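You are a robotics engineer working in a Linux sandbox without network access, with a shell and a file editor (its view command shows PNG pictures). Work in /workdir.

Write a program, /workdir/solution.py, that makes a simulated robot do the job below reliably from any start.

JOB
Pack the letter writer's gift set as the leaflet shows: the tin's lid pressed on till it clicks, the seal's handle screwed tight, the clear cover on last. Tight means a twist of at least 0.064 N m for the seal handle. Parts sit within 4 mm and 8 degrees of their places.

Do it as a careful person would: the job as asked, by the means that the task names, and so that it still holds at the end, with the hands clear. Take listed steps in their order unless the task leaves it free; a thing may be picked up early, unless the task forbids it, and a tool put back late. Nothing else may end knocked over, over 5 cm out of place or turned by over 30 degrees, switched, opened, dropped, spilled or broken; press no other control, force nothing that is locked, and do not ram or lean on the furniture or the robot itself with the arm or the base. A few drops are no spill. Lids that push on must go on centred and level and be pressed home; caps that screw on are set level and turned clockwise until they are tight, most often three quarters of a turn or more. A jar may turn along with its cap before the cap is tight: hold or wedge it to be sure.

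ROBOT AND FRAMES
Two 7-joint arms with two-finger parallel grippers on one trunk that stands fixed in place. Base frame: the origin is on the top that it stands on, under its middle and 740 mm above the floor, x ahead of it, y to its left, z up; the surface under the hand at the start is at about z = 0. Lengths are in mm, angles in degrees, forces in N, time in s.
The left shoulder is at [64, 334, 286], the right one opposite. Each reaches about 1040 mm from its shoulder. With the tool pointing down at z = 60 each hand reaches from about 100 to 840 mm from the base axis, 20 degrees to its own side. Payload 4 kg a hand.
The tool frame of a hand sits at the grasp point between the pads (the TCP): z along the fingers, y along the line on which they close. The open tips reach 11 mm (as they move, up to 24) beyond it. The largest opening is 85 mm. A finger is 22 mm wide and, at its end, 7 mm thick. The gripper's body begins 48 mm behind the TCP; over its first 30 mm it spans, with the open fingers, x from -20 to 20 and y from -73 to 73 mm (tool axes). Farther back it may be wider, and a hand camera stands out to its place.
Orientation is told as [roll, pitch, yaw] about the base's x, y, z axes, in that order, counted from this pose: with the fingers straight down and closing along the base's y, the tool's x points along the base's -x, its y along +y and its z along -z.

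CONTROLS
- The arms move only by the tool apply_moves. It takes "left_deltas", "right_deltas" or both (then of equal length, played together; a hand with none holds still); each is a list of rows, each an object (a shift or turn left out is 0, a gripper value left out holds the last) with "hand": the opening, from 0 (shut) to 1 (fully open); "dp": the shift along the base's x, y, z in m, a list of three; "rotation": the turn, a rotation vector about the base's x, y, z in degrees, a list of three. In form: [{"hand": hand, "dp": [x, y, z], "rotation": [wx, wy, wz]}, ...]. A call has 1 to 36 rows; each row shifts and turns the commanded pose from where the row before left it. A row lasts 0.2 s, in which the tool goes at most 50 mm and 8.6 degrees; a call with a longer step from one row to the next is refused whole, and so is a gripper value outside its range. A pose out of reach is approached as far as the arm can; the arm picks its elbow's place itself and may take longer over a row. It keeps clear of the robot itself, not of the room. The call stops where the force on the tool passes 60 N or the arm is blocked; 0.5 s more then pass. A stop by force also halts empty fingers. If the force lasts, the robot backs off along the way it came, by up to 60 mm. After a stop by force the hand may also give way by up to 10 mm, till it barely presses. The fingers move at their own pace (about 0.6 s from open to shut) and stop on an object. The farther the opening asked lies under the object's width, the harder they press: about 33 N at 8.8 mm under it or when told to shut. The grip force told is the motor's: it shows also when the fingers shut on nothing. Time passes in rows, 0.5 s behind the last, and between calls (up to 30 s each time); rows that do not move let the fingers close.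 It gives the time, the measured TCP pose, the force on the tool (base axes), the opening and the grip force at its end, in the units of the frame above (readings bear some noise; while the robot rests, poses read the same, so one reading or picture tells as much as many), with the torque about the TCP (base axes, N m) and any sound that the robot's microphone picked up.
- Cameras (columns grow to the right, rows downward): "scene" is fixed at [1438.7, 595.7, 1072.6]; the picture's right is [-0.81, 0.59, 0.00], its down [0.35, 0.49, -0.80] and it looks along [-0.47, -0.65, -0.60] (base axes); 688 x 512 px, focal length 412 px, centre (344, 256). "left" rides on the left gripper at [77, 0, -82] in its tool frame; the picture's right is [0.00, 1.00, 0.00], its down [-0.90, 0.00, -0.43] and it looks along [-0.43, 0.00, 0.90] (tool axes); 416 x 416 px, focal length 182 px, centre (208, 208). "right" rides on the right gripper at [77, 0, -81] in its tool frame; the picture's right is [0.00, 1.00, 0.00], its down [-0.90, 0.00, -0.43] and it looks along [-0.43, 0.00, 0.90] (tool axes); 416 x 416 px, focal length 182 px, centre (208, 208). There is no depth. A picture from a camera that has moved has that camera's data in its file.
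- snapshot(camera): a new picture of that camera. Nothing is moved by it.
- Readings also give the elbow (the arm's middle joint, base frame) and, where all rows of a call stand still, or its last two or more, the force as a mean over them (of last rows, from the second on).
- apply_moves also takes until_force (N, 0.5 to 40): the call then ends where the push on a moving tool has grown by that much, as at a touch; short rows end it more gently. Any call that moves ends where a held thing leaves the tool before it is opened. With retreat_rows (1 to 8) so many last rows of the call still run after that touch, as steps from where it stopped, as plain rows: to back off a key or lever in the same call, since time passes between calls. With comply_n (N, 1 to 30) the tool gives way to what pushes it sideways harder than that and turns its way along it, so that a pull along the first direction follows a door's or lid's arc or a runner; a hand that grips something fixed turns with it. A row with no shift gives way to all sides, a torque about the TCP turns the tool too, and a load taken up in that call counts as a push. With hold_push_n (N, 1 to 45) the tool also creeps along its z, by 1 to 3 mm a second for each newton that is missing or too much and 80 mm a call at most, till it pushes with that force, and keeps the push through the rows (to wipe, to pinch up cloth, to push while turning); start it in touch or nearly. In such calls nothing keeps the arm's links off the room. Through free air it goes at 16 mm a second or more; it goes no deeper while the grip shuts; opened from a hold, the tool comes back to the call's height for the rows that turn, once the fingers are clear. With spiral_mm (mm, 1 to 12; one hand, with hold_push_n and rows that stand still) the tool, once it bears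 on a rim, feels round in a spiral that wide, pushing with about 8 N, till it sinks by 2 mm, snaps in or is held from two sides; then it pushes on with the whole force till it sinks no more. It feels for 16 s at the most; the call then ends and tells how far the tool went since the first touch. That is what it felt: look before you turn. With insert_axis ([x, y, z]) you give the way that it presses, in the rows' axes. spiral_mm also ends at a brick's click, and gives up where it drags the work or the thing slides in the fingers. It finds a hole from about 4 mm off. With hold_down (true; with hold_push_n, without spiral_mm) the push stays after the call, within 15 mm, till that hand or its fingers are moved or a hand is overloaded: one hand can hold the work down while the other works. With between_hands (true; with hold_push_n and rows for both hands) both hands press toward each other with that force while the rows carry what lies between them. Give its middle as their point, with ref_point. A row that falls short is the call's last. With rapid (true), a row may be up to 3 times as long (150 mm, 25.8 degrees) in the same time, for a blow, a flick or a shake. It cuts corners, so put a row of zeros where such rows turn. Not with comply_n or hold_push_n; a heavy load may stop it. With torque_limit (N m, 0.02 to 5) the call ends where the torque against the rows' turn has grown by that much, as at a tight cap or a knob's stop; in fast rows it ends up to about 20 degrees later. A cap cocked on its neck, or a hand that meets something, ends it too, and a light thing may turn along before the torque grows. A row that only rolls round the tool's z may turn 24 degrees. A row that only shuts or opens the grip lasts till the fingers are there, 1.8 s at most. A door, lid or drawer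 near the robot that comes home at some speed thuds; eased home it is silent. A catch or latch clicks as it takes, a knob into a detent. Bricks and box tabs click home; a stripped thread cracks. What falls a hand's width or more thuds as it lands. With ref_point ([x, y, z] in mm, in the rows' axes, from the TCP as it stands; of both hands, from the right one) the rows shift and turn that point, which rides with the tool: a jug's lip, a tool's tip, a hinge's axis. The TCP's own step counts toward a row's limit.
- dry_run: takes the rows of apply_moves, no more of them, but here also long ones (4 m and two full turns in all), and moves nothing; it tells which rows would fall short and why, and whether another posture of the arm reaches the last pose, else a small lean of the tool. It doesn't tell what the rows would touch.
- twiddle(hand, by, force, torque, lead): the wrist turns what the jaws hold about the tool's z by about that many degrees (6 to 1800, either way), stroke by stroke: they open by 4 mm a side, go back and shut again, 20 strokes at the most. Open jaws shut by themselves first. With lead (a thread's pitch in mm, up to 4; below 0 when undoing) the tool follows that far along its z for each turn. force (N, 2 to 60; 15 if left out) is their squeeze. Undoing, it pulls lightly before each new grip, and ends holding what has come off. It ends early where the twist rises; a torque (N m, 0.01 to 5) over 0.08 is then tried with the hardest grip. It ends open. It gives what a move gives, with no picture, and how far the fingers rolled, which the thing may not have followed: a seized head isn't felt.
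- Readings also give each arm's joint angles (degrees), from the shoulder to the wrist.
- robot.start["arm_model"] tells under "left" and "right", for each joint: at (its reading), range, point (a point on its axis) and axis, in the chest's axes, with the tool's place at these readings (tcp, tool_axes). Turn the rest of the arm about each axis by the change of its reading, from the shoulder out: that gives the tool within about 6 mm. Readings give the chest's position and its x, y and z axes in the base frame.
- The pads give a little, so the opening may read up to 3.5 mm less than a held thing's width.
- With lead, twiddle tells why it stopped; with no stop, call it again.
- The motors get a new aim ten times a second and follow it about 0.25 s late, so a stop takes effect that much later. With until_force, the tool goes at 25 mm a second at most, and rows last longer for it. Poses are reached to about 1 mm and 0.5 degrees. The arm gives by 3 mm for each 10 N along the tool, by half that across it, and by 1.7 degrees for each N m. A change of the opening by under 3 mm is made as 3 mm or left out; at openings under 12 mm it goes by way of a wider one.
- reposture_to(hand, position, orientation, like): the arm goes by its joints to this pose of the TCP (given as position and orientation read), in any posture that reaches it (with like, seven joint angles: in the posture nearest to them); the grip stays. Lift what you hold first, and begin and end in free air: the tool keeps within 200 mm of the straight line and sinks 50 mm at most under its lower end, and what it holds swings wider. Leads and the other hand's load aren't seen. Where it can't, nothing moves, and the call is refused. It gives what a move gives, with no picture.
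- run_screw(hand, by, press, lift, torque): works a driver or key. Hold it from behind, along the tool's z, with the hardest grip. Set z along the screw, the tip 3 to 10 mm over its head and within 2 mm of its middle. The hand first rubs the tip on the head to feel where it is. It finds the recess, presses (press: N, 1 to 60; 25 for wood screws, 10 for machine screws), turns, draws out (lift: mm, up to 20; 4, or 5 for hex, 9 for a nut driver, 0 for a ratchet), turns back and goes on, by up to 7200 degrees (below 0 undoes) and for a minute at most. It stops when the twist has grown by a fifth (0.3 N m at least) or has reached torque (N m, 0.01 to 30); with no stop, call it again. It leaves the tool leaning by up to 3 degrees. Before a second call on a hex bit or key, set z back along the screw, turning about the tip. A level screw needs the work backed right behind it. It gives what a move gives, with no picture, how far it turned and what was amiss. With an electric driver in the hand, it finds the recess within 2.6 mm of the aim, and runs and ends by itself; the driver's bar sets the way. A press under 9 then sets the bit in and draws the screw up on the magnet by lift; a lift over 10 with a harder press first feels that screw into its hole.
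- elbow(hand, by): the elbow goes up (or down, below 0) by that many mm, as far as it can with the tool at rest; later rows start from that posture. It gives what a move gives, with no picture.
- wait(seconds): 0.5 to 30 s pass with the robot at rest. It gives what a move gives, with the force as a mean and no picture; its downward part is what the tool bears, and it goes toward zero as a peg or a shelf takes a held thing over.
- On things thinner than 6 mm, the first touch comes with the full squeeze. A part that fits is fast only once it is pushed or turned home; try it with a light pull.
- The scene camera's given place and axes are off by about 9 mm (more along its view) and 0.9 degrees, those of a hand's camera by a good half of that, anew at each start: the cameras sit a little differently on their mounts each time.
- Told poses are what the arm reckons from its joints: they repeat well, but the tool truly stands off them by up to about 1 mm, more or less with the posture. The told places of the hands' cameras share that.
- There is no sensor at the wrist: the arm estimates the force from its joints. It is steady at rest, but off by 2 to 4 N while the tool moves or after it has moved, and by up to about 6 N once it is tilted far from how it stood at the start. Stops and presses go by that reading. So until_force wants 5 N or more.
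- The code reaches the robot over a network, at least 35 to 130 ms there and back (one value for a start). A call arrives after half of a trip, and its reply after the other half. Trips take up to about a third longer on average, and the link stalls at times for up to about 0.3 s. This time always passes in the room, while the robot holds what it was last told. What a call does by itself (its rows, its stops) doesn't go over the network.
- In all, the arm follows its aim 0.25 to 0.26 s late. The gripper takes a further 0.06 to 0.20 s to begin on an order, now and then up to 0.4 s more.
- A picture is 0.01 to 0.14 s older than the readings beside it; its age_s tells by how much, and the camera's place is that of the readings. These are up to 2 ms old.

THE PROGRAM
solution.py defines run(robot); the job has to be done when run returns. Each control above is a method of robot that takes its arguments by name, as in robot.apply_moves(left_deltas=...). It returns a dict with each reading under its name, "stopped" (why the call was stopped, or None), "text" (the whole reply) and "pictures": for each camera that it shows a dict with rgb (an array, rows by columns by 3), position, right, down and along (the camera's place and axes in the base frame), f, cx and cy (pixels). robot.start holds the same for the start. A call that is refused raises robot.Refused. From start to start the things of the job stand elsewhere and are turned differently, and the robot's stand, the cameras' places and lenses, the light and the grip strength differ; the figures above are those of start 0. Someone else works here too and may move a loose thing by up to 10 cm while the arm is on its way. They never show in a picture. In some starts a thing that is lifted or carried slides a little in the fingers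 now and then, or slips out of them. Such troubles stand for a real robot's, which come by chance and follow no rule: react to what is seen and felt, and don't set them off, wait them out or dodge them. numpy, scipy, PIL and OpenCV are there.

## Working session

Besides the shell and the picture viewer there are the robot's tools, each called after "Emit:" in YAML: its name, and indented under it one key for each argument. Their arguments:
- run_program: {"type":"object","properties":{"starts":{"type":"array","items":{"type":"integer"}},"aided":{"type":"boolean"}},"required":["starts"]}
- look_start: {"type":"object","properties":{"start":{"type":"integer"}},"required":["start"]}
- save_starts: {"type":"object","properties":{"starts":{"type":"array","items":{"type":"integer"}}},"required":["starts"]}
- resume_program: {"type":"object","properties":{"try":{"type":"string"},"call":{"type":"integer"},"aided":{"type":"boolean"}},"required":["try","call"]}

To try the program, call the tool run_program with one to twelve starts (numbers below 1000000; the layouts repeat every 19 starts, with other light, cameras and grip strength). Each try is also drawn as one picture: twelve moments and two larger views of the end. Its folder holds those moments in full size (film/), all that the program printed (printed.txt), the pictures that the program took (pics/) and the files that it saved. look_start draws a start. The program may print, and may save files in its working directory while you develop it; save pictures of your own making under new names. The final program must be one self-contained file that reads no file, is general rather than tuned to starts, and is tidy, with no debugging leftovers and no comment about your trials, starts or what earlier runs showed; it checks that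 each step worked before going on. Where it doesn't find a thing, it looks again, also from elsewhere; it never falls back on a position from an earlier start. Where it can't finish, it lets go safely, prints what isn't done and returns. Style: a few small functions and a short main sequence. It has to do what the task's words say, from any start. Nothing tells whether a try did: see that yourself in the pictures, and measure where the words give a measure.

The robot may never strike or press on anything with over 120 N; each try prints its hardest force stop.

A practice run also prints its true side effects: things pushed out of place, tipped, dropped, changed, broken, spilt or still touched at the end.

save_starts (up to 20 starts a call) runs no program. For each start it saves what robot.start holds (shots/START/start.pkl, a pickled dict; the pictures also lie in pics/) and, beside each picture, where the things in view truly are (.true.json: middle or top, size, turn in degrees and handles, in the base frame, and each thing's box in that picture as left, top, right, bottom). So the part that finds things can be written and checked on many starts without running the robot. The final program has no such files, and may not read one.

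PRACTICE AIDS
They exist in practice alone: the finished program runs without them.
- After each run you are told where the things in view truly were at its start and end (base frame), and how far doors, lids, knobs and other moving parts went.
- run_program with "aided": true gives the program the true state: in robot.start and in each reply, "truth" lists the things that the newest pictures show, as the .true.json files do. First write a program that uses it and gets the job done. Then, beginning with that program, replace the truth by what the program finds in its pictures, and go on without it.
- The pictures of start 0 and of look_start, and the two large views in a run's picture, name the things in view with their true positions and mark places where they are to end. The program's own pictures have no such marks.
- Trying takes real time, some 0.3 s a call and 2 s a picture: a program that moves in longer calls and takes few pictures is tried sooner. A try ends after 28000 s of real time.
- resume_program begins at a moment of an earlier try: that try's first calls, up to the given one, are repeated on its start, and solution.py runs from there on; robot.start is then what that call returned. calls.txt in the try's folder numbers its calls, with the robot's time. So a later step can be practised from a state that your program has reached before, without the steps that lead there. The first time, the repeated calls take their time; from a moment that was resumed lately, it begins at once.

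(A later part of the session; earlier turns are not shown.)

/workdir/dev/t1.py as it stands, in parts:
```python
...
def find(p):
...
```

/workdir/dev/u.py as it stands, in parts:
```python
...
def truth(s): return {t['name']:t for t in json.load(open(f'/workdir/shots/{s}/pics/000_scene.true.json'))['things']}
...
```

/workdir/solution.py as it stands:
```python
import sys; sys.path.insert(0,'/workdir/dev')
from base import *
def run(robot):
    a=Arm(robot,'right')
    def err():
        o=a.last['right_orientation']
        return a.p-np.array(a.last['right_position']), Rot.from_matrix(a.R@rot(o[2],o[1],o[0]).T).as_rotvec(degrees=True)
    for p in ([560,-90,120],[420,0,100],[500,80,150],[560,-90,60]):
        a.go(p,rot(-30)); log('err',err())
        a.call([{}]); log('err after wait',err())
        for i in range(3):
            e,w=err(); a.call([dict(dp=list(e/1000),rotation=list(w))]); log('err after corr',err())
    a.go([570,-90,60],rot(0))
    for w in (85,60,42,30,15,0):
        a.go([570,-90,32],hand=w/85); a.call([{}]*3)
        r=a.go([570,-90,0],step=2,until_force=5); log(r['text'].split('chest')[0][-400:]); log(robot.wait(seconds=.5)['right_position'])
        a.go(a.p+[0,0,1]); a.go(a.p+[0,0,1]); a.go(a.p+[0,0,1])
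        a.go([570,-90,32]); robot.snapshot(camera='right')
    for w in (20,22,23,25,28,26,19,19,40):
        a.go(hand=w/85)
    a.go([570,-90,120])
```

View /tmp/a.png

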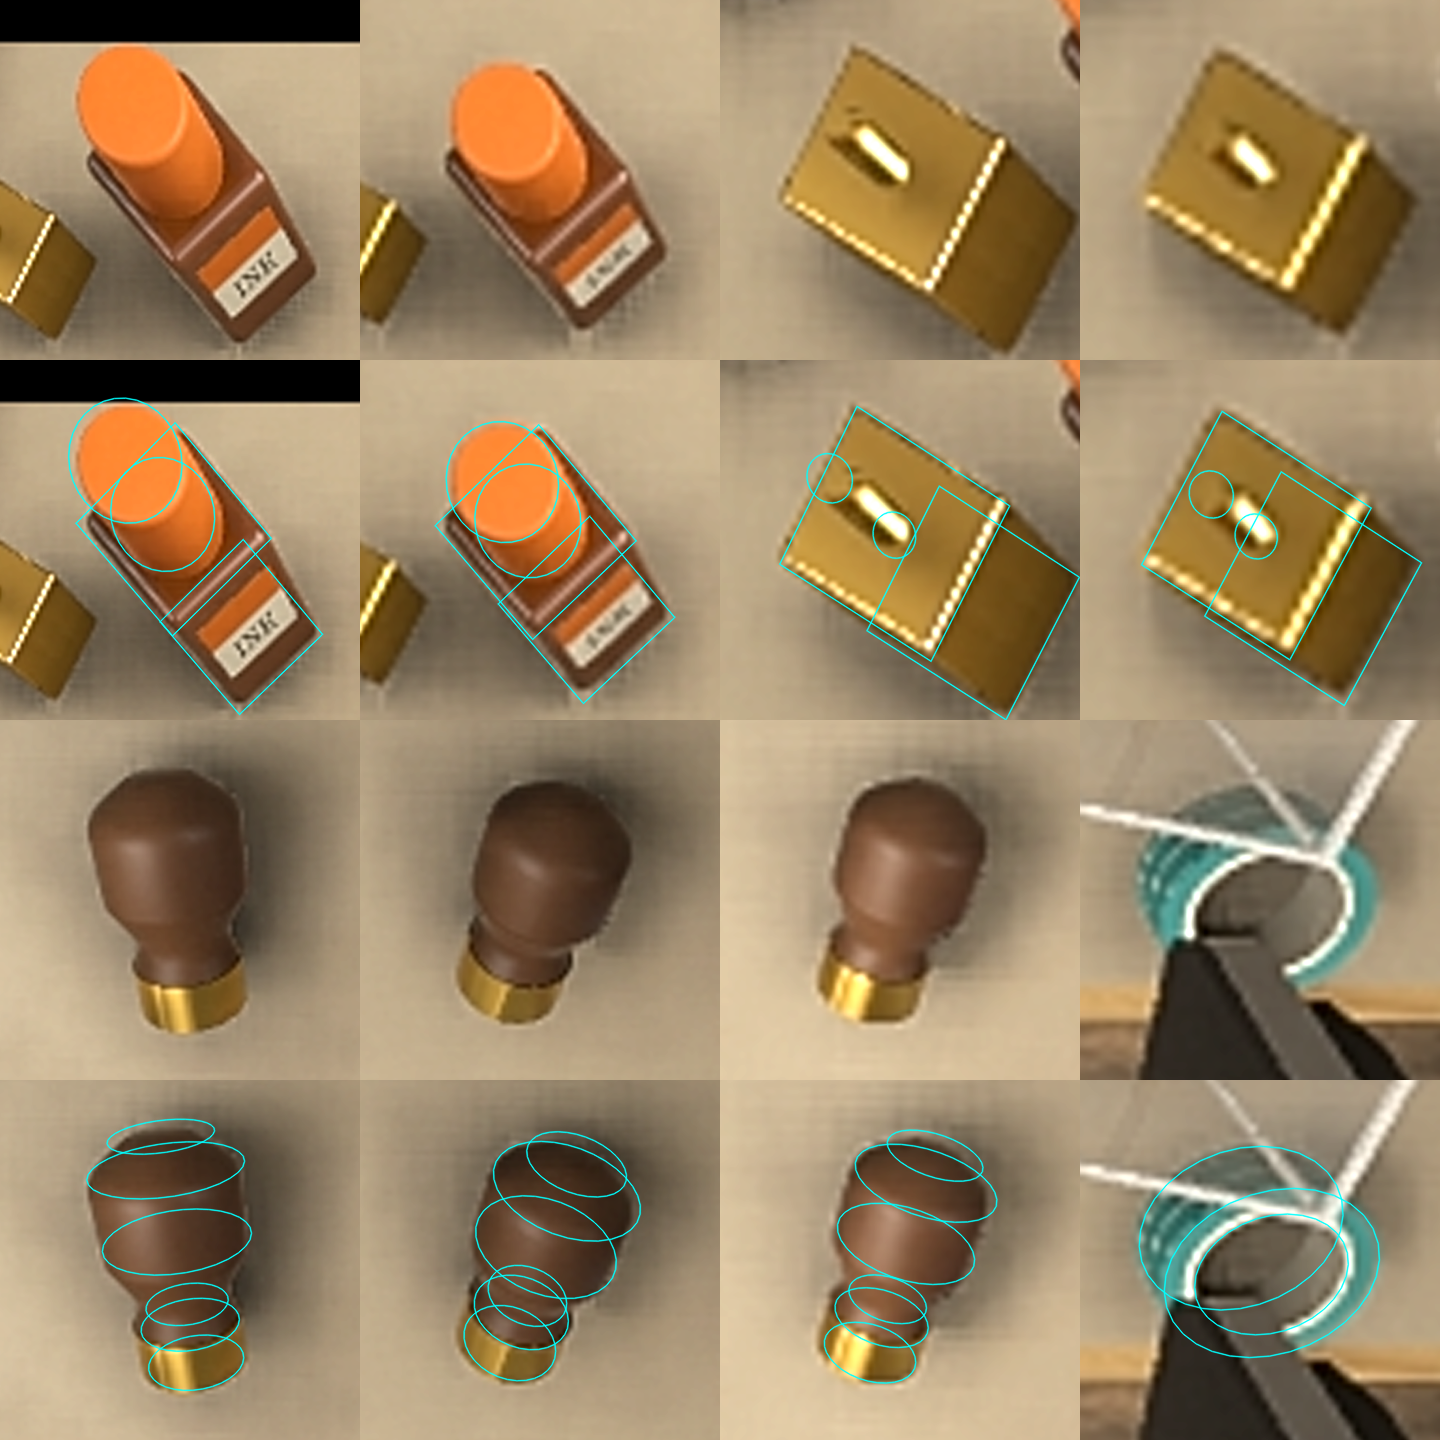

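```bash
cd /workdir; grep -A0 -m1 'stopped in row' runs/004_start0/log.txt | cut -c200-700
cat > dev/p0_geom.py <<'E'
"""Packs the letter writer's gift set as its leaflet shows.

Lengths are in mm, angles in degrees; a pose is a 4x4 matrix in the base frame.
The tray's frame has x toward its front (away from the leaflet) and its origin on the table.
"""
import itertools
from dataclasses import dataclass, field

import cv2
import numpy as np
from scipy.optimize import least_squares
from scipy.spatial.transform import Rotation


# ---------------------------------------------------------------- geometry

def frame(x=0.0, y=0.0, z=0.0, yaw=0.0, pitch=0.0, roll=0.0):
    pose = np.eye(4)
    pose[:3, :3] = Rotation.from_euler("xyz", [roll, pitch, yaw], degrees=True).as_matrix()
    pose[:3, 3] = x, y, z
    return pose


DOWN = np.diag([-1.0, 1.0, -1.0, 1.0])
inv = np.linalg.inv


def apply(pose, points):
    return np.asarray(points, float) @ pose[:3, :3].T + pose[:3, 3]


def shifted(pose, x=0.0, y=0.0, z=0.0):
    return frame(x, y, z) @ pose


def nudged(pose, change):
    """The pose after a shift and a turn (rotation vector) in its own axes."""
    step = np.eye(4)
    step[:3, :3] = Rotation.from_rotvec(change[3:6], degrees=True).as_matrix()
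    step[:3, 3] = change[:3]
    return pose @ step


def wrap(angle):
    return (angle + 180.0) % 360.0 - 180.0


def heading(vector):
    return np.degrees(np.arctan2(vector[1], vector[0]))


def gap(a, b):
    return np.linalg.norm(a[:2, 3] - b[:2, 3])


def tilt(pose):
    return np.degrees(np.arccos(np.clip(pose[2, 2], -1.0, 1.0)))


def tool_angles(pose):
    """Yaw, pitch and roll of a tool pose, as the robot tells them."""
    return Rotation.from_matrix((pose @ DOWN)[:3, :3]).as_euler("xyz", degrees=True)[::-1]


def ring(radius, z, count=24):
    angle = np.arange(count) * 2 * np.pi / count
    return np.c_[radius * np.cos(angle), radius * np.sin(angle), np.full(count, float(z))]


def lathe(*profile):
    """Corner points of a convex turned solid, given as (radius, height) pairs."""
    return np.vstack([ring(radius, z) for radius, z in profile])


def block(length, width, height, bevel=0.0):
    """Corner points of a box with rounded edges that stands on z = 0."""
    signs = np.array(list(itertools.product((-1, 1), repeat=3)))
    ball = np.array([v for v in itertools.product((0, 1), repeat=3) if any(v)], float)
    ball *= bevel / np.linalg.norm(ball, axis=1, keepdims=True)
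    corner = np.array([length, width, height]) / 2 - bevel + ball
    return np.unique((signs[:, None] * corner).reshape(-1, 3), axis=0) + [0, 0, height / 2]


def lattice(*axes):
    return np.stack(np.meshgrid(*axes, indexing="ij"), -1).reshape(-1, len(axes)).astype(float)


def box_distance(points, pose, half, radius=0.0):
    """Distance of points from a box about the pose whose upright edges are rounded."""
    out = np.abs(apply(inv(pose), points)) - half + [radius, radius, 0.0]
    side = np.linalg.norm(np.maximum(out[:, :2], 0), axis=1) + np.minimum(out[:, :2].max(1), 0) - radius
    both = np.c_[side, out[:, 2]]
    return np.linalg.norm(np.maximum(both, 0), axis=1) + np.minimum(both.max(1), 0)

E
cat > dev/p1_set.py <<'E'

# ---------------------------------------------------------------- the gift set

TRAY_SIZE, TRAY_TOP, POCKET_FLOOR = (150.0, 230.0), 20.0, 12.0
BOTTLE_POCKETS = [(-45.0, -88.0 + 42.0 * i) for i in range(4)]
STICK_POCKETS = [(30.0, -98.0 + 29.0 * i) for i in range(4)]
TIN_POCKET, DIE_POCKET, POST = (-45.0, 86.0), (30.0, 28.0), (35.0, 84.0)
POST_RADIUS, POST_TOP = 14.0, 62.0
LEAFLET_SIZE, LEAFLET_LEAN = (420.0, 297.0), 27.5


@dataclass(eq=False)
class Shape:
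    solids: list        # convex pieces as corner points; the part stands on z = 0
    size: tuple         # length, width, height
    turns: int          # how often it looks the same in a full turn; 0 if it is round
    width: float        # where the fingers take it
    pinch: float        # height of the fingertips over its foot
    entry: float        # how far over its place it first meets the pocket, post or partner


STICK = Shape([block(70, 15, 15, 1.0)], (70, 15, 15), 2, 15, 9.3, 8)
BOTTLE = Shape([block(30, 30, 30, 3.0), lathe((11, 30), (11, 45), (10, 46))], (30, 30, 46), 4, 30, 17, 8)
DIE = Shape([block(24, 24, 14, 0.5), lathe((3, 14), (3, 22))], (24, 24, 22), 4, 24, 9.0, 8)
TIN = Shape([lathe((19, 0), (19, 22))], (38, 38, 22), 0, 38, 10, 8)
LID = Shape([lathe((20, 0), (20, 9), (19, 10))], (40, 40, 10), 0, 40, 2.0, 8)
HANDLE = Shape([lathe((9.5, 0), (9.5, 7), (7.5, 12)), lathe((7.5, 12), (11.5, 22), (12, 35), (6, 41))],
               (24, 24, 41), 0, 24, 20, 10)
ROLL = Shape([lathe((21, 0), (21, 15))], (42, 42, 15), 0, 42, 3.0, 0)
COVER = Shape([block(158, 238, 68), lathe((11, 68), (11, 91))], (158, 238, 91), 2, 22, 72, 8)


@dataclass(eq=False)
class Part:
    name: str
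    shape: Shape
    place: tuple        # of its foot, in the tray's frame
    pose: np.ndarray = None
    packed: bool = False


def gift_set():
    """The parts in the leaflet's order."""
    parts = [Part(f"{colour} wax stick", STICK, (*pocket, POCKET_FLOOR))
             for colour, pocket in zip(("red", "gold", "purple", "white"), STICK_POCKETS)]
    parts += [Part(f"{colour} ink bottle", BOTTLE, (*pocket, POCKET_FLOOR))
              for colour, pocket in zip(("blue", "green", "black", "orange"), BOTTLE_POCKETS)]
    parts += [Part("seal die", DIE, (*DIE_POCKET, POCKET_FLOOR)), Part("nib tin", TIN, (*TIN_POCKET, POCKET_FLOOR)),
              Part("seal handle", HANDLE, (*DIE_POCKET, 26.0)), Part("tin lid", LID, (*TIN_POCKET, 26.0))]
    parts += [Part(f"{colour} tape roll", ROLL, (*POST, TRAY_TOP + 15.0 * i))
              for i, colour in enumerate(("teal", "pink", "yellow"))]
    return parts + [Part("clear cover", COVER, (0.0, 0.0, 12.0))]

E
cat > dev/p2_hand.py <<'E'

# ---------------------------------------------------------------- the hands

FULL_OPENING = 85.0
WRIST_TO_TCP, LONGEST_REACH = 309.5, 722.0


class Trouble(Exception):
    """A step went wrong; the caller looks again and decides what to do."""


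def tip_reach(opening):
    """How far the fingertips stand beyond the TCP."""
    return np.sqrt(57.0 ** 2 - (opening / 2 - 5.4) ** 2) - 32.4


def finger_points(opening):
    """Points on the two fingers and their links, in the tool's frame."""
    tip, inner = tip_reach(opening), opening / 2
    sections = [(tip - back, 11.0, inner, inner + thick)
                for back, thick in ((0, 7), (6, 7), (12, 7.5), (19, 9), (25, 13), (31, 17), (38, 21))]
    sections += [(tip - 48, 19.0, inner, inner + 28), (-38.0, 20.0, inner / 2, 44 + opening / 3)]
    return np.vstack([lattice(np.linspace(-x, x, 5), side * np.linspace(near, far, 3), [z])
                      for z, x, near, far in sections for side in (-1, 1)])


BODY_POINTS = np.vstack([lattice((-20, 0, 20), np.linspace(-73, 73, 11), (-48, -78)),
                         *[ring(radius, -back, 16) for radius, back in ((38, 72), (42, 105), (47, 150),
                                                                        (48, 200), (48, 250), (50, 310))],
                         lattice((45, 60, 80, 100), (-25, 0, 25), (-68, -90, -115))])


class Hand:
    """One arm with its gripper and camera."""

    def __init__(self, robot, side):
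        self.robot, self.side = robot, side
        model = robot.start["arm_model"][side]
        self.shoulder = np.array([*model["point"][0][:2], robot.start["chest position"][2]])
        self.spin = -np.sign(np.dot(model["axis"][6], np.array(model["tool_axes"])[2]))
        self.mount = np.zeros(6)
        self.tray = None
        self.jaws = FULL_OPENING
        self.aim = None
        self.read(robot.start, lost=True)
        self.home = self.pose

    def read(self, reply, lost=False):
        """Takes over the readings of a reply, and follows the commanded pose."""
        roll, pitch, yaw = reply[f"{self.side}_orientation"]
        self.pose = frame(*reply[f"{self.side}_position"], yaw, pitch, roll) @ DOWN
        self.opening = reply[f"{self.side}_opening"]
        self.wrist_turn = self.spin * reply[f"{self.side}_joint angles"][6]
        self.reply = reply
        if lost or reply["stopped"] or np.linalg.norm(self.pose[:3, 3] - self.aim[:3, 3]) > 4:
            self.aim = self.pose
        return reply

    def wrist(self, pose):
        return apply(pose, [0, 0, -WRIST_TO_TCP]) - self.shoulder

    def turn_at(self, pose):
        """About where the last joint stands at a pose; at 0 the camera is on the far side."""
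        return wrap(tool_angles(pose)[0] - heading(self.wrist(pose)) - 180.0)

    def sweep(self, poses, step=48.0, turn=8.0):
        """The poses on the way, turning so that the last joint keeps within its range."""
        way, start = [self.aim], np.r_[self.aim[:3, 3], tool_angles(self.aim)]
        wound = self.wrist_turn + wrap(self.turn_at(self.aim) - self.wrist_turn)
        for pose in poses:
            change = np.r_[pose[:3, 3], tool_angles(pose)] - start
            swing = wrap(heading(self.wrist(pose)) - heading(self.wrist(way[-1])))
            change[3] = wrap(change[3])
            if abs(wound + change[3] - swing) > 180 and abs(change[3]) > 15:
                change[3] = self.turn_at(pose) - wound + swing
            wound += change[3] - swing
            count = int(np.ceil(max(np.linalg.norm(change[:3]) / step, np.linalg.norm(change[3:]) / turn, 1)))
            way += [frame(*(start + change * (i + 1) / count)) @ DOWN for i in range(count)]
            start = start + change
        return way

    def rows(self, way):
        return [{"hand": self.jaws / FULL_OPENING, "dp": ((b - a)[:3, 3] / 1000).tolist(),
                 "rotation": Rotation.from_matrix(b[:3, :3] @ a[:3, :3].T).as_rotvec(degrees=True).tolist()}
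                for a, b in zip(way, way[1:])]

    def play(self, way, **options):
        """Moves along the way; returns why it stopped, or None."""
        for first in range(0, len(way) - 1, 36):
            piece = way[first:first + 37]
            self.aim = piece[-1]
            reply = self.robot.apply_moves(**{f"{self.side}_deltas": self.rows(piece)}, **options)
            if self.read(reply)["stopped"]:
                return reply["stopped"]
        return None

    def move(self, *poses, step=48.0):
        stopped = self.play(self.sweep(poses, step))
        if stopped or np.linalg.norm(self.pose[:3, 3] - poses[-1][:3, 3]) > 4:
            raise Trouble(f"the {self.side} hand did not get there: {stopped}")

    def feel(self, pose, force=7.0, step=4.0):
        """Goes slowly to the pose, or until it touches; returns how far from it the tool stays."""
        self.play(self.sweep([pose], step), until_force=force)
        return np.linalg.norm(self.pose[:3, 3] - pose[:3, 3])

    def grip(self, opening):
        self.jaws = float(np.clip(opening, 0.0, FULL_OPENING))
        self.play([self.aim] * 2)

    def can_follow(self, poses):
        way = self.sweep(poses, 250.0, 60.0)
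        try:
            return "every row is in reach" in self.robot.dry_run(**{f"{self.side}_deltas": self.rows(way)})["text"]
        except self.robot.Refused:
            return False

    def look(self):
        return View(self.robot.snapshot(camera=self.side)["pictures"][self.side], self)

E
cat > dev/p3_view.py <<'E'

# ---------------------------------------------------------------- pictures

class View:
    """A picture of a hand's camera, with the camera's place corrected by the hand's calibration."""

    def __init__(self, picture, hand):
        self.hand, self.tool, self.opening = hand, hand.pose, hand.opening
        self.told = np.eye(4)
        self.told[:3] = np.array([picture[key] for key in ("right", "down", "along", "position")]).T
        self.focal, self.centre = picture["f"], np.array([picture["cx"], picture["cy"]]) - 0.5
        self.rgb = np.asarray(picture["rgb"], np.float32)
        self.smooth = cv2.GaussianBlur(self.rgb, (0, 0), 0.7)
        self.calibrate(hand.mount)

    def calibrate(self, mount):
        self.camera = nudged(self.told, mount)
        self.eye = self.camera[:3, 3]

    def project(self, points):
        local = (points - self.eye) @ self.camera[:3, :3]
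        return self.centre + self.focal * local[..., :2] / np.maximum(local[..., 2:], 1e-3)

    def ground(self, pixels, z=0.0):
        """Where the rays through the pixels meet the level z."""
        slope = (np.asarray(pixels, float) - self.centre) / self.focal
        rays = np.concatenate([slope, np.ones_like(slope[..., :1])], -1) @ self.camera[:3, :3].T
        return self.eye + rays * (z - self.eye[2]) / np.minimum(rays[..., 2:], -1e-3)

    def free(self):
        """Mask of the pixels that the hand's own gripper does not hide."""
        if not hasattr(self, "mask"):
            self.mask = np.ones(self.rgb.shape[:2], np.uint8)
            points = finger_points(self.opening).reshape(-1, 2, 15, 3)
            for side, first in itertools.product((0, 1), range(len(points) - 1)):
                outline = self.project(apply(self.tool, points[first:first + 2, side].reshape(-1, 3)))
                cv2.fillConvexPoly(self.mask, cv2.convexHull(np.round(outline).astype(np.int32)), 0)
            self.mask[320:] = 0
            self.mask[[0, -1]] = self.mask[:, [0, -1]] = 0
            self.mask = cv2.erode(self.mask, np.ones((5, 5), np.uint8))
        return self.mask


def sample(image, pixels, mode=cv2.INTER_LINEAR):
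    pixels = np.clip(pixels, -1e4, 1e4).astype(np.float32)
    if pixels.ndim == 2:
        return sample(image, pixels[None], mode)[0]
    return cv2.remap(image, pixels[..., 0], pixels[..., 1], mode)


def unit(vectors):
    return vectors / np.maximum(np.linalg.norm(vectors, axis=-1, keepdims=True), 1e-9)


def find_steps(image, pixels, normals, reach, strength):
    """Looks along each normal for the strongest step; returns its pixel and its strength."""
    along = np.arange(-reach - 1.0, reach + 1.01, 0.25)
    profile = sample(image, pixels[:, None] + along[:, None] * normals[:, None], cv2.INTER_CUBIC)
    response, along = strength(profile[:, 4:] - profile[:, :-4]), along[2:-2]
    best = response.argmax(1)
    inner = np.clip(best, 2, len(along) - 3)
    before, peak, after = (response[np.arange(len(best)), inner + k] for k in (-2, 0, 2))
    offset = along[inner] + 0.25 * (before - after) / np.minimum(before - 2 * peak + after, -1e-3)
    return pixels + np.clip(offset, -reach, reach)[:, None] * normals, np.where(best == inner, peak, 0.0)


def rectangle_rim(x, y, length, width, spacing=5.0):
    """Points on a level rectangle's sides with their outward normals."""
    rims = []
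    for axis, sign in itertools.product((0, 1), (-1, 1)):
        half, across = (length / 2, width / 2)[axis], (width / 2, length / 2)[axis] - 2.5
        rim = np.zeros((int(2 * across / spacing) + 1, 4))
        rim[:, axis], rim[:, 1 - axis], rim[:, 2 + axis] = sign * half, np.linspace(-across, across, len(rim)), sign
        rims.append(rim + [x, y, 0, 0])
    return np.vstack(rims)


def tray_rims():
    """Points on the edges of the tray's top, with normals that point onto the bright top."""
    circle = ring(1.0, 0)[:, :2]
    rims = np.vstack([rectangle_rim(0, 0, *TRAY_SIZE) * [1, 1, -1, -1], rectangle_rim(*DIE_POCKET, 25.8, 25.8),
                      *[rectangle_rim(*pocket, 31.7, 31.7) for pocket in BOTTLE_POCKETS],
                      *[rectangle_rim(*pocket, 71.8, 16.8) for pocket in STICK_POCKETS],
                      np.c_[TIN_POCKET + 19.7 * circle, circle]])
    return np.c_[rims[:, :2], np.full(len(rims), TRAY_TOP)], np.c_[rims[:, 2:], np.zeros(len(rims))]


RIM_POINTS, RIM_NORMALS = tray_rims()


def match_rims(view, tray, reach):
    """Pairs points of the tray's rims with the edges that a picture shows."""
    pixels = view.project(apply(tray, RIM_POINTS))
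    along = view.project(apply(tray, RIM_POINTS + 0.1 * np.cross([0, 0, 1], RIM_NORMALS))) - pixels
    onto = view.project(apply(tray, RIM_POINTS + 0.1 * RIM_NORMALS)) - pixels
    normals = unit(along[:, ::-1] * [1, -1])
    normals *= np.sign((normals * onto).sum(1, keepdims=True))
    found, strength = find_steps(view.smooth, pixels, normals, reach, lambda step: step.mean(2))
    good = (strength > 5) & (sample(view.free(), pixels, cv2.INTER_NEAREST) > 0)
    return RIM_POINTS[good], found[good], normals[good]


def level_change(x, y, yaw):
    return np.array([x, y, 0, 0, 0, yaw])


def fit_tray(views, tray, reaches, mount=None):
    """Fits the tray's pose, and the camera's mount if one is given, to the rims in the views."""
    def misses(change):
        moved = nudged(tray, level_change(*change[:3]))
        if mount is not None:
            for view in views:
                view.calibrate(mount + change[3:])
        return np.concatenate([((view.project(apply(moved, points)) - found) * normals).sum(1)
                               for view, (points, found, normals) in zip(views, matches)]
                              + [0.05 * change])

    for reach in reaches:
        matches = [match_rims(view, tray, reach) for view in views]
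        change = least_squares(misses, np.zeros(3 if mount is None else 9), loss="cauchy", f_scale=reach / 6).x
        agreeing = np.sum(np.abs(misses(change)) < 0.5)
        tray = nudged(tray, level_change(*change[:3]))
        mount = None if mount is None else mount + change[3:]
    return tray, mount, agreeing


def tray_pattern(scale):
    """The tray's top as seen from above: bright, with dark pockets."""
    pattern = np.zeros((170, 250), np.float32)
    pattern[10:160, 10:240] = 1
    pockets = [(p, 32, 32) for p in BOTTLE_POCKETS] + [(p, 72, 17) for p in STICK_POCKETS] + [(DIE_POCKET, 26, 26)]
    for (x, y), length, width in pockets:
        pattern[int(85 + x - length / 2):int(85 + x + length / 2), int(125 + y - width / 2):int(125 + y + width / 2)] = 0
    for (x, y), radius in ((TIN_POCKET, 20), (POST, 14)):
        cv2.circle(pattern, (int(125 + y), int(85 + x)), radius, 0, -1)
    return cv2.resize(pattern, None, fx=1 / scale, fy=1 / scale, interpolation=cv2.INTER_AREA)


def search_tray(view, scale=3.0):
    """The best match for the tray anywhere in a picture, as (likeness, pose)."""
    pattern, grey, finds = tray_pattern(scale), view.smooth.mean(2), []
    span = np.arange(-480, 480, scale)
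    plane = lattice(span, span, [TRAY_TOP]).reshape(len(span), len(span), 3)
    for yaw in range(0, 360, 4):
        points = apply(frame(*view.ground([208, 150])[:2], 0, yaw), plane)
        top = sample(grey, view.project(points))
        likeness = cv2.matchTemplate(np.where(top > 0, top, 100).astype(np.float32), pattern, cv2.TM_CCOEFF_NORMED)
        row, column = np.unravel_index(likeness.argmax(), likeness.shape)
        middle = points[row + pattern.shape[0] // 2, column + pattern.shape[1] // 2]
        finds.append((likeness[row, column], frame(*middle[:2], 0, yaw)))
    return max(finds, key=lambda find: find[0])

E
```

```text
the force on the tool changed by as much as was asked; the commanded pose now lies on the row's line, as far along as the tool got pics=[] rt=2.2
```

```bash
cd /workdir; df -h . | tail -1
cat > dev/p5_plan.py <<'E'

# ---------------------------------------------------------------- the bench and its free room

@dataclass
class Bench:
    """What is known about the table and the things on it."""
    hands: list
    parts: list = field(default_factory=gift_set)
    tray: np.ndarray = None
    leaflet: np.ndarray = None      # on its lower edge, z up along the sheet
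    views: list = field(default_factory=list)

    def part(self, name):
        return next(part for part in self.parts if part.name == name)


def part_boxes(shape, pose):
    for solid in shape.solids:
        low, high = solid.min(0), solid.max(0)
        is_round = np.linalg.norm(solid[:, :2], axis=1).max() < high[0] + 0.1
        yield pose @ frame(*(low + high) / 2), (high - low) / 2, high[0] if is_round else 0.0


def obstacles(bench, leave_out=None):
    """Boxes round all that stands on the table, as (pose, half size, corner radius)."""
    boxes = [box for part in bench.parts if part is not leave_out and part.pose is not None
             for box in part_boxes(part.shape, part.pose)]
    boxes.append((bench.tray @ frame(*POST), np.array([POST_RADIUS, POST_RADIUS, POST_TOP]), POST_RADIUS))
    boxes += [(frame(*hand.shoulder[:2]), np.array([65.0, 65.0, 350.0]), 65.0) for hand in bench.hands]
    width, height = LEAFLET_SIZE
    boxes.append((bench.leaflet @ frame(-60, 0, height / 2), np.array([68, width / 2 + 8, height / 2 + 8]), 0.0))
    return boxes


def tray_box(bench):
    return bench.tray, np.array([TRAY_SIZE[0] / 2 + 4, TRAY_SIZE[1] / 2 + 4, TRAY_TOP]), 0.0


def clearance(boxes, points):
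    low, high = points.min(0), points.max(0)
    near = [box for box in boxes
            if np.linalg.norm(box[0][:3, 3] - np.clip(box[0][:3, 3], low, high)) < np.linalg.norm(box[1]) + 30]
    return min([box_distance(points, *box).min() for box in near] + [30.0])


def hand_clearance(boxes, pose, opening):
    """Room round the hand; its body counts as wider than the fingers, whose shape is known better."""
    body = apply(pose, BODY_POINTS)
    return min(clearance(boxes, apply(pose, finger_points(opening))), clearance(boxes, body) - 4, body[:, 2].min() - 8)


def strain(hand, pose):
    """How awkward a tool pose is for an arm; infinite where it is out of reach."""
    wrist = hand.wrist(pose)
    reach, turn = np.linalg.norm(wrist), abs(hand.turn_at(pose))
    if reach > LONGEST_REACH or np.linalg.norm(wrist[:2]) < 240 or turn > 155:
        return np.inf
    inward = -np.dot(unit(wrist[:2]), pose[:2, 2])
    return (turn / 100) ** 4 + (max(reach - 600, 0) / 80) ** 2 + (max(340 - reach, 0) / 50) ** 2 + 12 * max(inward, 0) ** 4


def load_points(part, hold):
    """Points on a held part, in the tool's frame."""
    length, width, height = part.shape.size
    count = 9 if part.shape is COVER else 3
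    return apply(hold, lattice(np.linspace(-length, length, count) / 2, np.linspace(-width, width, count) / 2,
                               [0, 0.7 * height]))


def route(bench, hand, goal, part=None, hold=None):
    """Poses that take the hand up, across and down to the goal, clear of everything."""
    boxes = obstacles(bench, part) + [tray_box(bench)]
    load = np.zeros((0, 3)) if part is None else load_points(part, hold)
    points = np.vstack([finger_points(hand.opening)[::3], BODY_POINTS, load])
    ends = (hand.aim, goal)
    lowest = max(pose[2, 3] - apply(pose, points)[:, 2].min() for pose in ends)
    local = [apply(inv(bench.tray), pose[:3, 3]) for pose in ends]
    forward = [bench.tray[:3, 0] * max(40 - spot[0], 0) for spot in local]
    for rise, detour in ((72, False), (72, True), (110, False), (110, True), (180, True), (290, False)):
        tops = [shifted(pose, z=max(lowest + rise - pose[2, 3], 0)) for pose in ends]
        corners = [tops[0], *([shifted(top, *way) for top, way in zip(tops, forward)] if detour else []), tops[1]]
        way = hand.sweep(corners, 25.0, 12.0)[len(hand.sweep(corners[:1], 25.0, 12.0)) - 1:]
        room = [clearance(boxes, apply(pose, points)) for pose in way]
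        if min(room) >= min(12.0, room[0] - 1, room[-1] - 1) and min(room) > 2:
            break
    poses = [hand.aim, *corners, goal]
    return [b for a, b in zip(poses, poses[1:]) if not np.allclose(a, b, atol=1e-3)] or [goal]


def make_way(bench, hand):
    """Sends the other hand back to its own side."""
    for other in bench.hands:
        if other is not hand and gap(other.pose, other.home) > 10:
            other.move(*route(bench, other, other.home))


def travel(bench, hand, goal, part=None, hold=None):
    make_way(bench, hand)
    hand.move(*route(bench, hand, goal, part, hold))


def viewpoints(bench, spot, heights, hands=None, yaws=range(0, 360, 30), back=77.0):
    """Hands and tool poses from which the camera looks down on a spot, the easiest first."""
    boxes, options = obstacles(bench), []
    for hand, z, yaw, shift in itertools.product(hands or bench.hands, heights, yaws, (back, back - 60)):
        pose = frame(*spot[:2], z, yaw) @ frame(shift) @ DOWN
        cost = strain(hand, pose) + (z - heights[0]) / 40 + (back - shift) / 30
        if np.isfinite(cost) and hand_clearance(boxes, pose, hand.opening) > 10:
            options.append((cost + gap(hand.pose, pose) / 500, hand, pose))
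    return [option[1:] for option in sorted(options, key=lambda option: option[0])]


def look_from(bench, options):
    """A picture from the first of the viewpoints that the arm can get to."""
    for hand, pose in options[:8]:
        make_way(bench, hand)
        poses = route(bench, hand, pose)
        if hand.can_follow(poses):
            hand.move(*poses)
            return hand.look()
    raise Trouble("no hand can look there")


# ---------------------------------------------------------------- choosing a grip

@dataclass
class Plan:
    hand: Hand
    grasp: np.ndarray       # the tool's pose
    width: float
    target: np.ndarray      # the part's pose at the end


def is_upright(part):
    return tilt(part.pose) < 25


def grasps(part, leans, deep=False):
    """Tool poses that take the part between the pads, with its width there."""
    shape, pose = part.shape, part.pose
    if is_upright(part):
        step = 90 * 4 // shape.turns if shape.turns and shape is not COVER else 30
        yaws, lowest = heading(pose[:, 0]) + np.arange(0, 360, step), pose[2, 3] + (2.0 if deep else shape.pinch)
        middle = apply(pose, [0, 0, shape.pinch + 5])
    else:
        yaws, middle = heading(pose[:, 2]) + np.array([0, 180]), apply(pose, [0, 0, 28.5])
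        lowest = middle[2] - shape.width / 2 + 1.5
    for yaw, lean in itertools.product(yaws, leans):
        depth = (middle[2] - lowest - 11 * np.sin(np.radians(abs(lean)))) / np.cos(np.radians(lean))
        yield frame(*middle, yaw, lean) @ DOWN @ frame(z=depth - tip_reach(shape.width)), shape.width


def turned(shape, pose):
    """All poses in which the part looks as it does in the given one."""
    return [pose @ frame(yaw=yaw) for yaw in range(0, 360, 360 // shape.turns if shape.turns else 30)]


def cramp(room, wanted):
    return np.inf if room < 0.5 else 6 * max(1 - room / wanted, 0) ** 2


def plans(bench, part, options, targets, hands=None):
    """Ways to take the part to one of the targets, the best first."""
    boxes, found = obstacles(bench, part), []
    for grasp, width in options:
        lean = abs(tool_angles(grasp)[1])
        cost = cramp(hand_clearance(boxes + [tray_box(bench)] * (lean > 25 or part.pose[2, 3] < 8), grasp, width + 10), 8)
        if not np.isfinite(cost):
            continue
        for target in targets:
            end = target @ inv(part.pose) @ grasp
            _, end_lean, roll = tool_angles(end)
            efforts = [(strain(hand, grasp) + strain(hand, end), hand) for hand in hands or bench.hands]
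            if abs(roll) < 10 and abs(end_lean) < 66 and np.isfinite(min(effort for effort, _ in efforts)):
                extra = cramp(hand_clearance(boxes, end, width + 6), 8) + gap(grasp, end) / 1000
                extra += max(lean, abs(end_lean)) / 10 + abs(wrap(tool_angles(end)[0] - tool_angles(grasp)[0])) / 300
                found += [(cost + extra + effort + gap(hand.pose, grasp) / 1000, Plan(hand, grasp, width, target))
                          for effort, hand in efforts]
    return [plan for cost, plan in sorted(found, key=lambda option: option[0]) if np.isfinite(cost)]


def first_feasible(bench, part, candidates):
    for plan in candidates[:10]:
        end = plan.target @ inv(part.pose) @ plan.grasp
        above = [shifted(pose, z=90) for pose in (plan.grasp, end)]
        make_way(bench, plan.hand)
        if plan.hand.can_follow([*route(bench, plan.hand, above[0]), plan.grasp, *above, end]):
            return plan
    return None


def free_spots(bench, part):
    """Poses on the bare table, near the tray, where the part can be stood."""
    boxes = obstacles(bench, part) + [tray_box(bench)]
    spots = apply(bench.tray, lattice(np.arange(-20, 181, 40), np.arange(-120, 361, 40), [0]))
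    room = np.min([box_distance(spots + [0, 0, 5], *box) for box in boxes], 0)
    cost = np.linalg.norm(spots - part.pose[:3, 3], axis=1) / 4 - np.minimum(room, 80)
    return [frame(*spots[i]) for i in np.argsort(cost) if room[i] > max(part.shape.size[:2]) / 2 + 30][:6]


def plan_move(bench, part, hands=None):
    """Straight to its place if that can be done, else first upright onto a free spot."""
    if is_upright(part):
        targets = turned(part.shape, bench.tray @ frame(*part.place))
        leans = (0,) if part.shape in (STICK, DIE, HANDLE, LID) else (0, -15, 15)
        plan = first_feasible(bench, part, plans(bench, part, grasps(part, leans), targets, hands))
        if plan:
            return plan, True
        options = grasps(part, (0, -20, 20), deep=True)
    else:
        options = grasps(part, (-45, -35, -25, 40, 50, 60))
    turn = Rotation.align_vectors([[0, 0, 1]], [part.pose[:3, 2]])[0].as_matrix() @ part.pose[:3, :3]
    targets = [spot @ frame(yaw=heading(turn[:, 0]) + yaw) for spot in free_spots(bench, part) for yaw in range(0, 360, 45)]
    plan = first_feasible(bench, part, plans(bench, part, options, targets, hands))
    if plan is None:
        raise Trouble(f"no grip found for the {part.name}")
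    return plan, False

E
cat > dev/rec.py <<'E'
import pickle, time, numpy as np
def log(*a):
    with open('log.txt','a') as f: print(*a,file=f)
class Rec:
    """Development wrapper: logs calls and keeps the truth beside each picture."""
    def __init__(s,r): s.r=r; s.start=r.start; s.Refused=r.Refused; s.truth={}; s.meta=[]; s.tag=''; s.n=0; s.last=r.start; s.upd(r.start); s.t0=time.time()
    def upd(s,rep):
        for t in rep.get('truth') or []: s.truth[t['name'].replace('small ','')]=t
    def __getattr__(s,name):
        f=getattr(s.r,name)
        def g(**kw):
            t=time.time()
            try: rep=f(**kw)
            except s.Refused as e: log('REFUSED',name,e); raise
            s.upd(rep)
            if name!='dry_run': s.n+=1
            if name=='snapshot':
                c=kw['camera']; s.meta.append(dict(tag=s.tag,side=c,n=s.n,truth=dict(s.truth),rep={k:v for k,v in s.last.items() if k not in('pictures','truth','text')},pic={k:v for k,v in rep['pictures'][c].items() if k!='rgb'}))
                pickle.dump(s.meta,open('meta.pkl','wb')); log(f'#{s.n} snap {len(s.meta)-1} {c} {s.tag}')
            elif name=='dry_run': log('   dry',list(kw)[0][:5],rep['text'][:260].replace('\n',' | '),f'{time.time()-t:.1f}')
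            else:
                s.last=rep
                side=kw.get('hand') or ('left' if 'left_deltas' in kw else 'right'); rows=kw.get(side+'_deltas',[])
                extra=[l for l in rep['text'].split('\n') if not l.startswith(('left','right','chest','clock'))]
                log(f"#{s.n} [{rep['clock']:.0f}|{time.time()-s.t0:.0f}] {name[:5]} {side} n={len(rows)} { {k:v for k,v in kw.items() if 'deltas' not in k and k!='hand'} or ''} p={rep[side+'_position']} o={rep[side+'_orientation']} F={rep[side+'_wrist_force']} op={rep[side+'_opening']} g={rep[side+'_gripper_force']} q={[round(q) for q in rep[side+'_joint angles']]} {' | '.join(extra)}")
            return rep
        return g
E
cat > dev/mech.py <<'E'
from rec import *
def true_pose(rec,part):
    t=rec.truth[part.name]; c=np.array(t['centre']); h=t['size'][2]
    yaw=t['yaw']+(90 if part.shape in (STICK,COVER) else 0)
    if t['tilt']<20: return frame(c[0],c[1],t['foot_top_z'][0],yaw)
    return frame(*c,yaw,-t['tilt'])@frame(z=-h/2)
def sync(rec,bench):
    for p in bench.parts:
        if p.name in rec.truth: p.pose=true_pose(rec,p)
def say(rec,part,w): t=rec.truth[part.name]; log('   TRUTH',w,part.name,t['centre'],t['yaw'],t['tilt'],t['foot_top_z'])
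def calibrate(bench,hand,rec):
    views=[]; rec.tag='cal'
    base=heading(bench.tray[:3,3]-hand.shoulder)+180
    for turn,z in ((100,170),(35,230),(-30,130),(-95,170)):
        views.append(look_from(bench,viewpoints(bench,bench.tray[:3,3],[z,z+50],[hand],[base+turn*np.sign(hand.wrist_turn if not views else s0)],60)))
        if len(views)==1: s0=hand.wrist_turn
    hand.tray,hand.mount,n=fit_tray(views,bench.tray,(10,5,2.5,1.5),hand.mount)
    log('CAL',hand.side,hand.mount.round(2),hand.tray[:2,3].round(2),heading(hand.tray[:,0]).round(2),n)
    bench.tray=hand.tray
def do(bench,part,rec):
    sync(rec,bench); rec.tag='look '+part.name
    plan,direct=plan_move(bench,part); hand=plan.hand
    hand.jaws=min(plan.width+12,85)
    look_from(bench,viewpoints(bench,apply(part.pose,[0,0,10]),[95+(50 if part.shape is COVER else 0),135,175,230],[hand],[tool_angles(plan.grasp)[0]])+viewpoints(bench,part.pose[:3,3],[110,150,230]))
    old=part.pose; sync(rec,bench); say(rec,part,'look')
    if gap(old,part.pose)>3: log('MOVED',part.name); return False
    pre=plan.grasp@frame(z=-(min(part.shape.size[2]-part.shape.pinch,30)+8))
    travel(bench,hand,pre); rec.tag='pre '+part.name; hand.look()
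    left=hand.feel(plan.grasp)
    if left>3: log('BLOCKED',left); hand.move(pre); return False
    hand.grip(plan.width-9); rec.tag='grasp '+part.name; hand.look(); say(rec,part,'grasp')
    hold=inv(hand.pose)@part.pose; hold[1,3]=0 if is_upright(part) else hold[1,3]
    if part.shape.turns and part.shape is not COVER: hold=inv(plan.grasp)@part.pose; hold[:3,3]=(inv(hand.pose)@part.pose)[:3,3]*[1,0,1]
    if hand.opening<plan.width-5: log('MISSED'); hand.grip(plan.width+12); hand.move(pre); return False
    target=plan.target
    up=part.shape.entry+5 if direct else 6
    if direct and part.shape is ROLL: up=POST_TOP-part.place[2]+5
    if direct and part.shape is COVER: up=65
    travel(bench,hand,shifted(target,z=up+10)@inv(hold),part,hold)
    rec.tag='above '+part.name; v=hand.look(); say(rec,part,'above')
    if direct:
        tray,_,n=fit_tray([v],hand.tray,(2.5,1.5)); log('   trayfit',n,(tray-bench.tray)[:2,3].round(2),(heading(tray[:,0])-heading(bench.tray[:,0])).round(2))
        if n>40: target=tray@inv(bench.tray)@target
    end=target@inv(hold)
    hand.move(shifted(end,z=up))
    for k,(dx,dy) in enumerate([(0,0),(.9,0),(-.9,0),(0,.9),(0,-.9),(1.8,0),(-1.8,0)]):
        e=end@frame(dx,dy)
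        if k: hand.move(shifted(e,z=up-2))
        hand.feel(shifted(e,z=-.3 if part.shape in(STICK,DIE) else -3 if part.shape not in (HANDLE,COVER) or not direct else -8)); short=hand.pose[2,3]-end[2,3]
        rec.tag='down '+part.name; hand.look(); say(rec,part,f'down {k} short {short:.1f}')
        if short<2.5 or part.shape in (HANDLE,LID): break
    if direct and part.shape is HANDLE:
        for i in range(3):
            r=rec.twiddle(hand=hand.side,by=720,force=20,torque=.1,lead=1.0); hand.read(r,lost=True); hand.look(); say(rec,part,'twiddle')
            if i==0 and 'twist' in r['text']: break
    hand.grip(plan.width+6); rec.tag='open '+part.name; hand.look(); say(rec,part,'open')
    hand.move(hand.aim@frame(z=-30),step=25)
    if direct and part.shape is LID:
        hand.grip(0); top=frame(*target[:2,3],35+tip_reach(0),tool_angles(end)[0])@DOWN
        hand.move(shifted(top,z=8)); hand.feel(shifted(top,z=-5)); hand.look(); say(rec,part,'touch')
        for i in range(8):
            hand.play(hand.sweep([shifted(hand.aim,z=-2)],1.0)); 
            if hand.reply['stopped'] or abs(hand.reply[hand.side+'_wrist_force'][2])>48: break
        hand.move(shifted(top,z=20)); hand.look(); say(rec,part,'pressed')
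    sync(rec,bench); rec.tag='check '+part.name
    look_from(bench,viewpoints(bench,target[:3,3],[120,160,200],[hand],[tool_angles(end)[0]])+viewpoints(bench,target[:3,3],[120,160,200])); say(rec,part,'check')
    return direct
def run(robot):
    rec=Rec(robot); bench=Bench([Hand(rec,s) for s in ('left','right')])
    views=[View(robot.start['pictures'][h.side],h) for h in bench.hands]
    sc,bench.tray=max((search_tray(v) for v in views),key=lambda f:f[0])
    bench.leaflet=bench.tray@frame(-125,-30,0,0,-LEAFLET_LEAN); sync(rec,bench)
    for h,s in zip(bench.hands,(1,-1)): h.home=frame(400,s*400,320,-90*np.sign(h.wrist_turn))@DOWN
    for h in bench.hands:
        calibrate(bench,h,rec)
    rec.tag='survey'
    for spot in ((100,-300),(130,-30),(110,220),(80,400),(-110,330)):
        look_from(bench,viewpoints(bench,apply(bench.tray,[*spot,0]),[220,270,320],back=60))
    for part in bench.parts:
        log('=====',part.name)
        for i in range(4):
            try:
                if do(bench,part,rec): break
            except Trouble as e:
                log('TROUBLE',e); rec.tag='trouble '+part.name
                for h in bench.hands:
                    h.look(); say(rec,part,'trouble'); h.grip(max(h.opening+10,40)); h.play(h.sweep([shifted(h.aim,z=max(150-h.aim[2,3],0))]))
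E
cat > dev/build.sh <<'E'
cd /workdir/dev; cat p0_geom.py p1_set.py p2_hand.py p3_view.py $(ls p4_*.py 2>/dev/null) p5_plan.py > lib.py
(cat lib.py; echo "import sys; sys.path.insert(0,'/workdir/dev')"; cat $1) > ../solution.py
python3 -c "import ast;ast.parse(open('/workdir/solution.py').read())"
E
sh dev/build.sh mech.py
```

```text
/dev/vda        252G  1.5G   80G   2% /
```

Emit:
run_program:
  starts: [0]
  aided: true

```text
start 0: the program crashed; ended at 50 s after 41 calls; force stops 0; side effects: none; picture: runs/005_start0/film.png
truly, at the start (base frame, mm): small blue ink bottle middle [633.0, 68.0, 23.0], turned -15.0 degrees; small green ink bottle middle [354.0, 390.0, 23.0], turned 98.0 degrees; small black ink bottle middle [422.0, 408.0, 23.0], turned -40.0 degrees; small orange ink bottle middle [554.0, 182.0, 23.0], turned -139.0 degrees; red wax stick middle [332.0, 170.0, 8.0], turned -54.0 degrees; gold wax stick middle [302.0, 320.0, 8.0], turned 145.0 degrees; purple wax stick middle [621.0, 262.0, 8.0], turned 76.0 degrees; white wax stick middle [411.0, 315.0, 8.0], turned 179.0 degrees; teal tape roll middle [637.0, -156.0, 8.0], turned 34.0 degrees; pink tape roll middle [648.0, -18.0, 8.0], turned 13.0 degrees; yellow tape roll middle [640.0, -367.0, 8.0], turned -36.0 degrees; nib tin middle [408.0, 197.0, 11.0], turned 114.0 degrees; seal die middle [552.0, 236.0, 12.0], turned 58.0 degrees; clear cover middle [485.0, -276.0, 46.0], turned 77.0 degrees; tin lid middle [533.0, 375.0, 5.0], turned -115.0 degrees; seal handle middle [548.0, -12.0, 12.0], turned -15.0 degrees
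truly, at the end (base frame, mm): small blue ink bottle middle [633.0, 68.0, 23.0], turned -15.0 degrees; small green ink bottle middle [354.0, 390.0, 23.0], turned 98.0 degrees; small black ink bottle middle [422.0, 408.0, 23.0], turned -40.0 degrees; small orange ink bottle middle [554.0, 182.0, 23.0], turned -139.0 degrees; red wax stick middle [332.0, 170.0, 8.0], turned -54.0 degrees; gold wax stick middle [302.0, 320.0, 8.0], turned 145.0 degrees; purple wax stick middle [621.0, 262.0, 8.0], turned 76.0 degrees; white wax stick middle [411.0, 315.0, 8.0], turned 179.0 degrees; teal tape roll middle [637.0, -156.0, 8.0], turned 34.0 degrees; pink tape roll middle [648.0, -18.0, 8.0], turned 13.0 degrees; yellow tape roll middle [640.0, -367.0, 8.0], turned -36.0 degrees; nib tin middle [408.0, 197.0, 11.0], turned 114.0 degrees; seal die middle [552.0, 236.0, 12.0], turned 58.0 degrees; clear cover middle [485.0, -276.0, 46.0], turned 77.0 degrees; tin lid middle [533.0, 375.0, 5.0], turned -115.0 degrees; seal handle middle [548.0, -12.0, 12.0], turned -15.0 degrees
Traceback (most recent call last):
  File "solution.py", line 716, in run
    look_from(bench,viewpoints(bench,apply(bench.tray,[*spot,0]),[220,270,320],back=60))
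    ~~~~~~~~~^^^^^^^^^^^^^^^^^^^^^^^^^^^^^^^^^^^^^^^^^^^^^^^^^^^^^^^^^^^^^^^^^^^^^^^^^^^
  File "solution.py", line 538, in look_from
    hand.move(*poses)
    ~~~~~~~~~^^^^^^^^
  File "solution.py", line 247, in move
    raise Trouble(f"the {self.side} hand did not get there: {stopped}")
<run_path>.Trouble: the left hand did not get there: None
```

```bash
cd /workdir; cut -c1-260 runs/005_start0/log.txt
```

```text
#1 [4|6] apply right n=12  p=[399.7, -400.8, 320.3] o=[-0.2, -0.1, -90.2] F=[-0.1, 2.3, 0.6] op=85.2 g=0.1 q=[-20, 6, -9, 98, 1, 76, 100] 
   dry left_ every row is in reach 0.1
#2 [8|10] apply left n=16  p=[392.6, -47.0, 169.6] o=[-0.2, 0.3, -121.8] F=[-0.5, 0.1, 1.3] op=85.2 g=0.1 q=[67, 35, 30, 87, -18, 62, -91] 
#3 snap 0 left cal
   dry left_ every row is in reach 0.1
#4 [11|14] apply left n=9  p=[364.9, 11.6, 230.4] o=[0.0, 0.0, 173.1] F=[-1.3, -0.6, 0.6] op=85.2 g=0.0 q=[56, 22, 14, 94, -6, 65, -33] 
#5 snap 1 left cal
   dry left_ every row is in reach 0.2
#6 [13|17] apply left n=9  p=[405.0, 61.2, 130.6] o=[-0.1, -0.3, 108.1] F=[-1.0, -1.0, 0.3] op=85.2 g=0.1 q=[38, 29, 0, 103, 0, 48, 34] 
#7 snap 2 left cal
   dry left_ every row is in reach 0.2
#8 [16|20] apply left n=9  p=[466.9, 44.7, 170.6] o=[0.0, 0.0, 43.2] F=[-0.9, -1.0, 0.1] op=85.2 g=0.1 q=[24, 34, -17, 88, 11, 60, 93] 
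#9 snap 3 left cal
CAL left [-2.09  2.54 -6.59  0.47  1.85 -4.21] [421.16   0.68] 4.52 1643
#10 [22|28] apply left n=29  p=[396.9, 399.3, 321.6] o=[0.0, 0.0, -89.9] F=[-0.6, 0.2, 0.7] op=85.2 g=0.1 q=[15, 5, 29, 99, -2, 76, -75] 
   dry right every row is in reach 0.3
#11 [26|32] apply right n=9  p=[468.4, -36.2, 170.1] o=[0.1, 0.2, -37.7] F=[-1.8, 0.3, 0.7] op=85.2 g=0.1 q=[19, 36, -27, 86, 18, 62, 92] 
#12 snap 4 right cal
   dry right every row is in reach 0.1
#13 [29|36] apply right n=9  p=[408.5, -57.5, 229.2] o=[0.0, 0.1, -102.6] F=[-0.5, 1.5, 0.5] op=85.2 g=0.1 q=[28, 23, -14, 93, 6, 64, 34] 
#14 snap 5 right cal
   dry right every row is in reach 0.2
#15 [31|40] apply right n=9  p=[362.3, -11.5, 129.5] o=[0.2, -0.2, -167.5] F=[1.1, -1.0, 2.4] op=85.2 g=0.2 q=[47, 30, 2, 103, -1, 48, -33] 
#16 snap 6 right cal
   dry right every row is in reach 0.2
#17 [34|43] apply right n=9  p=[384.9, 49.5, 168.9] o=[-0.1, -0.2, 127.4] F=[-0.4, -0.4, 0.1] op=85.2 g=0.1 q=[62, 34, 20, 88, -13, 60, -91] 
#18 snap 7 right cal
CAL right [-1.72 -5.04  0.87 -0.33 -1.13  1.65] [ 4.2061e+02 -2.9000e-01] -2.15 1672
   dry right every row is in reach 0.3
#19 [36|46] apply right n=7  p=[457.2, -273.6, 219.2] o=[-0.4, -0.2, 150.1] F=[0.9, 2.4, 1.6] op=85.2 g=0.0 q=[24, 18, 21, 103, -8, 60, -30] 
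#20 snap 8 right survey
   dry right every row is in reach 0.3
#21 [39|50] apply right n=12  p=[520.4, -84.9, 219.1] o=[-0.2, -0.2, -119.9] F=[-0.7, -0.5, 1.5] op=85.2 g=0.0 q=[27, 33, -2, 78, 1, 70, 32] 
#22 snap 9 right survey
#23 [42|54] apply right n=8  p=[400.3, -399.1, 318.6] o=[0.1, -0.1, -90.0] F=[0.5, 1.5, 1.6] op=85.2 g=0.1 q=[-10, 6, 2, 98, 0, 76, 102] 
   dry left_ every row is in reach 0.1
#24 [46|59] apply left n=16  p=[483.9, 243.2, 221.3] o=[-0.1, -0.3, 149.9] F=[-0.1, 1.9, 0.2] op=85.2 g=0.0 q=[17, 22, 8, 96, -3, 63, 21] 
#25 snap 10 left survey
   dry left_ every row is in reach 0.3
#26 [48|62] apply left n=8  p=[460.9, 364.5, 221.9] o=[0.4, -0.1, -149.9] F=[-2.2, -0.1, -0.2] op=85.2 g=0.1 q=[12, 18, 22, 102, -8, 61, -16] 
#27 snap 11 left survey
   dry left_ every row is in reach 0.2
#28 [50|65] apply left n=8  p=[319.7, 271.9, 221.9] o=[0.1, -0.2, -90.1] F=[-0.1, -0.3, 1.1] op=85.2 g=0.1 q=[34, 0, 22, 124, 0, 56, -102] 
```

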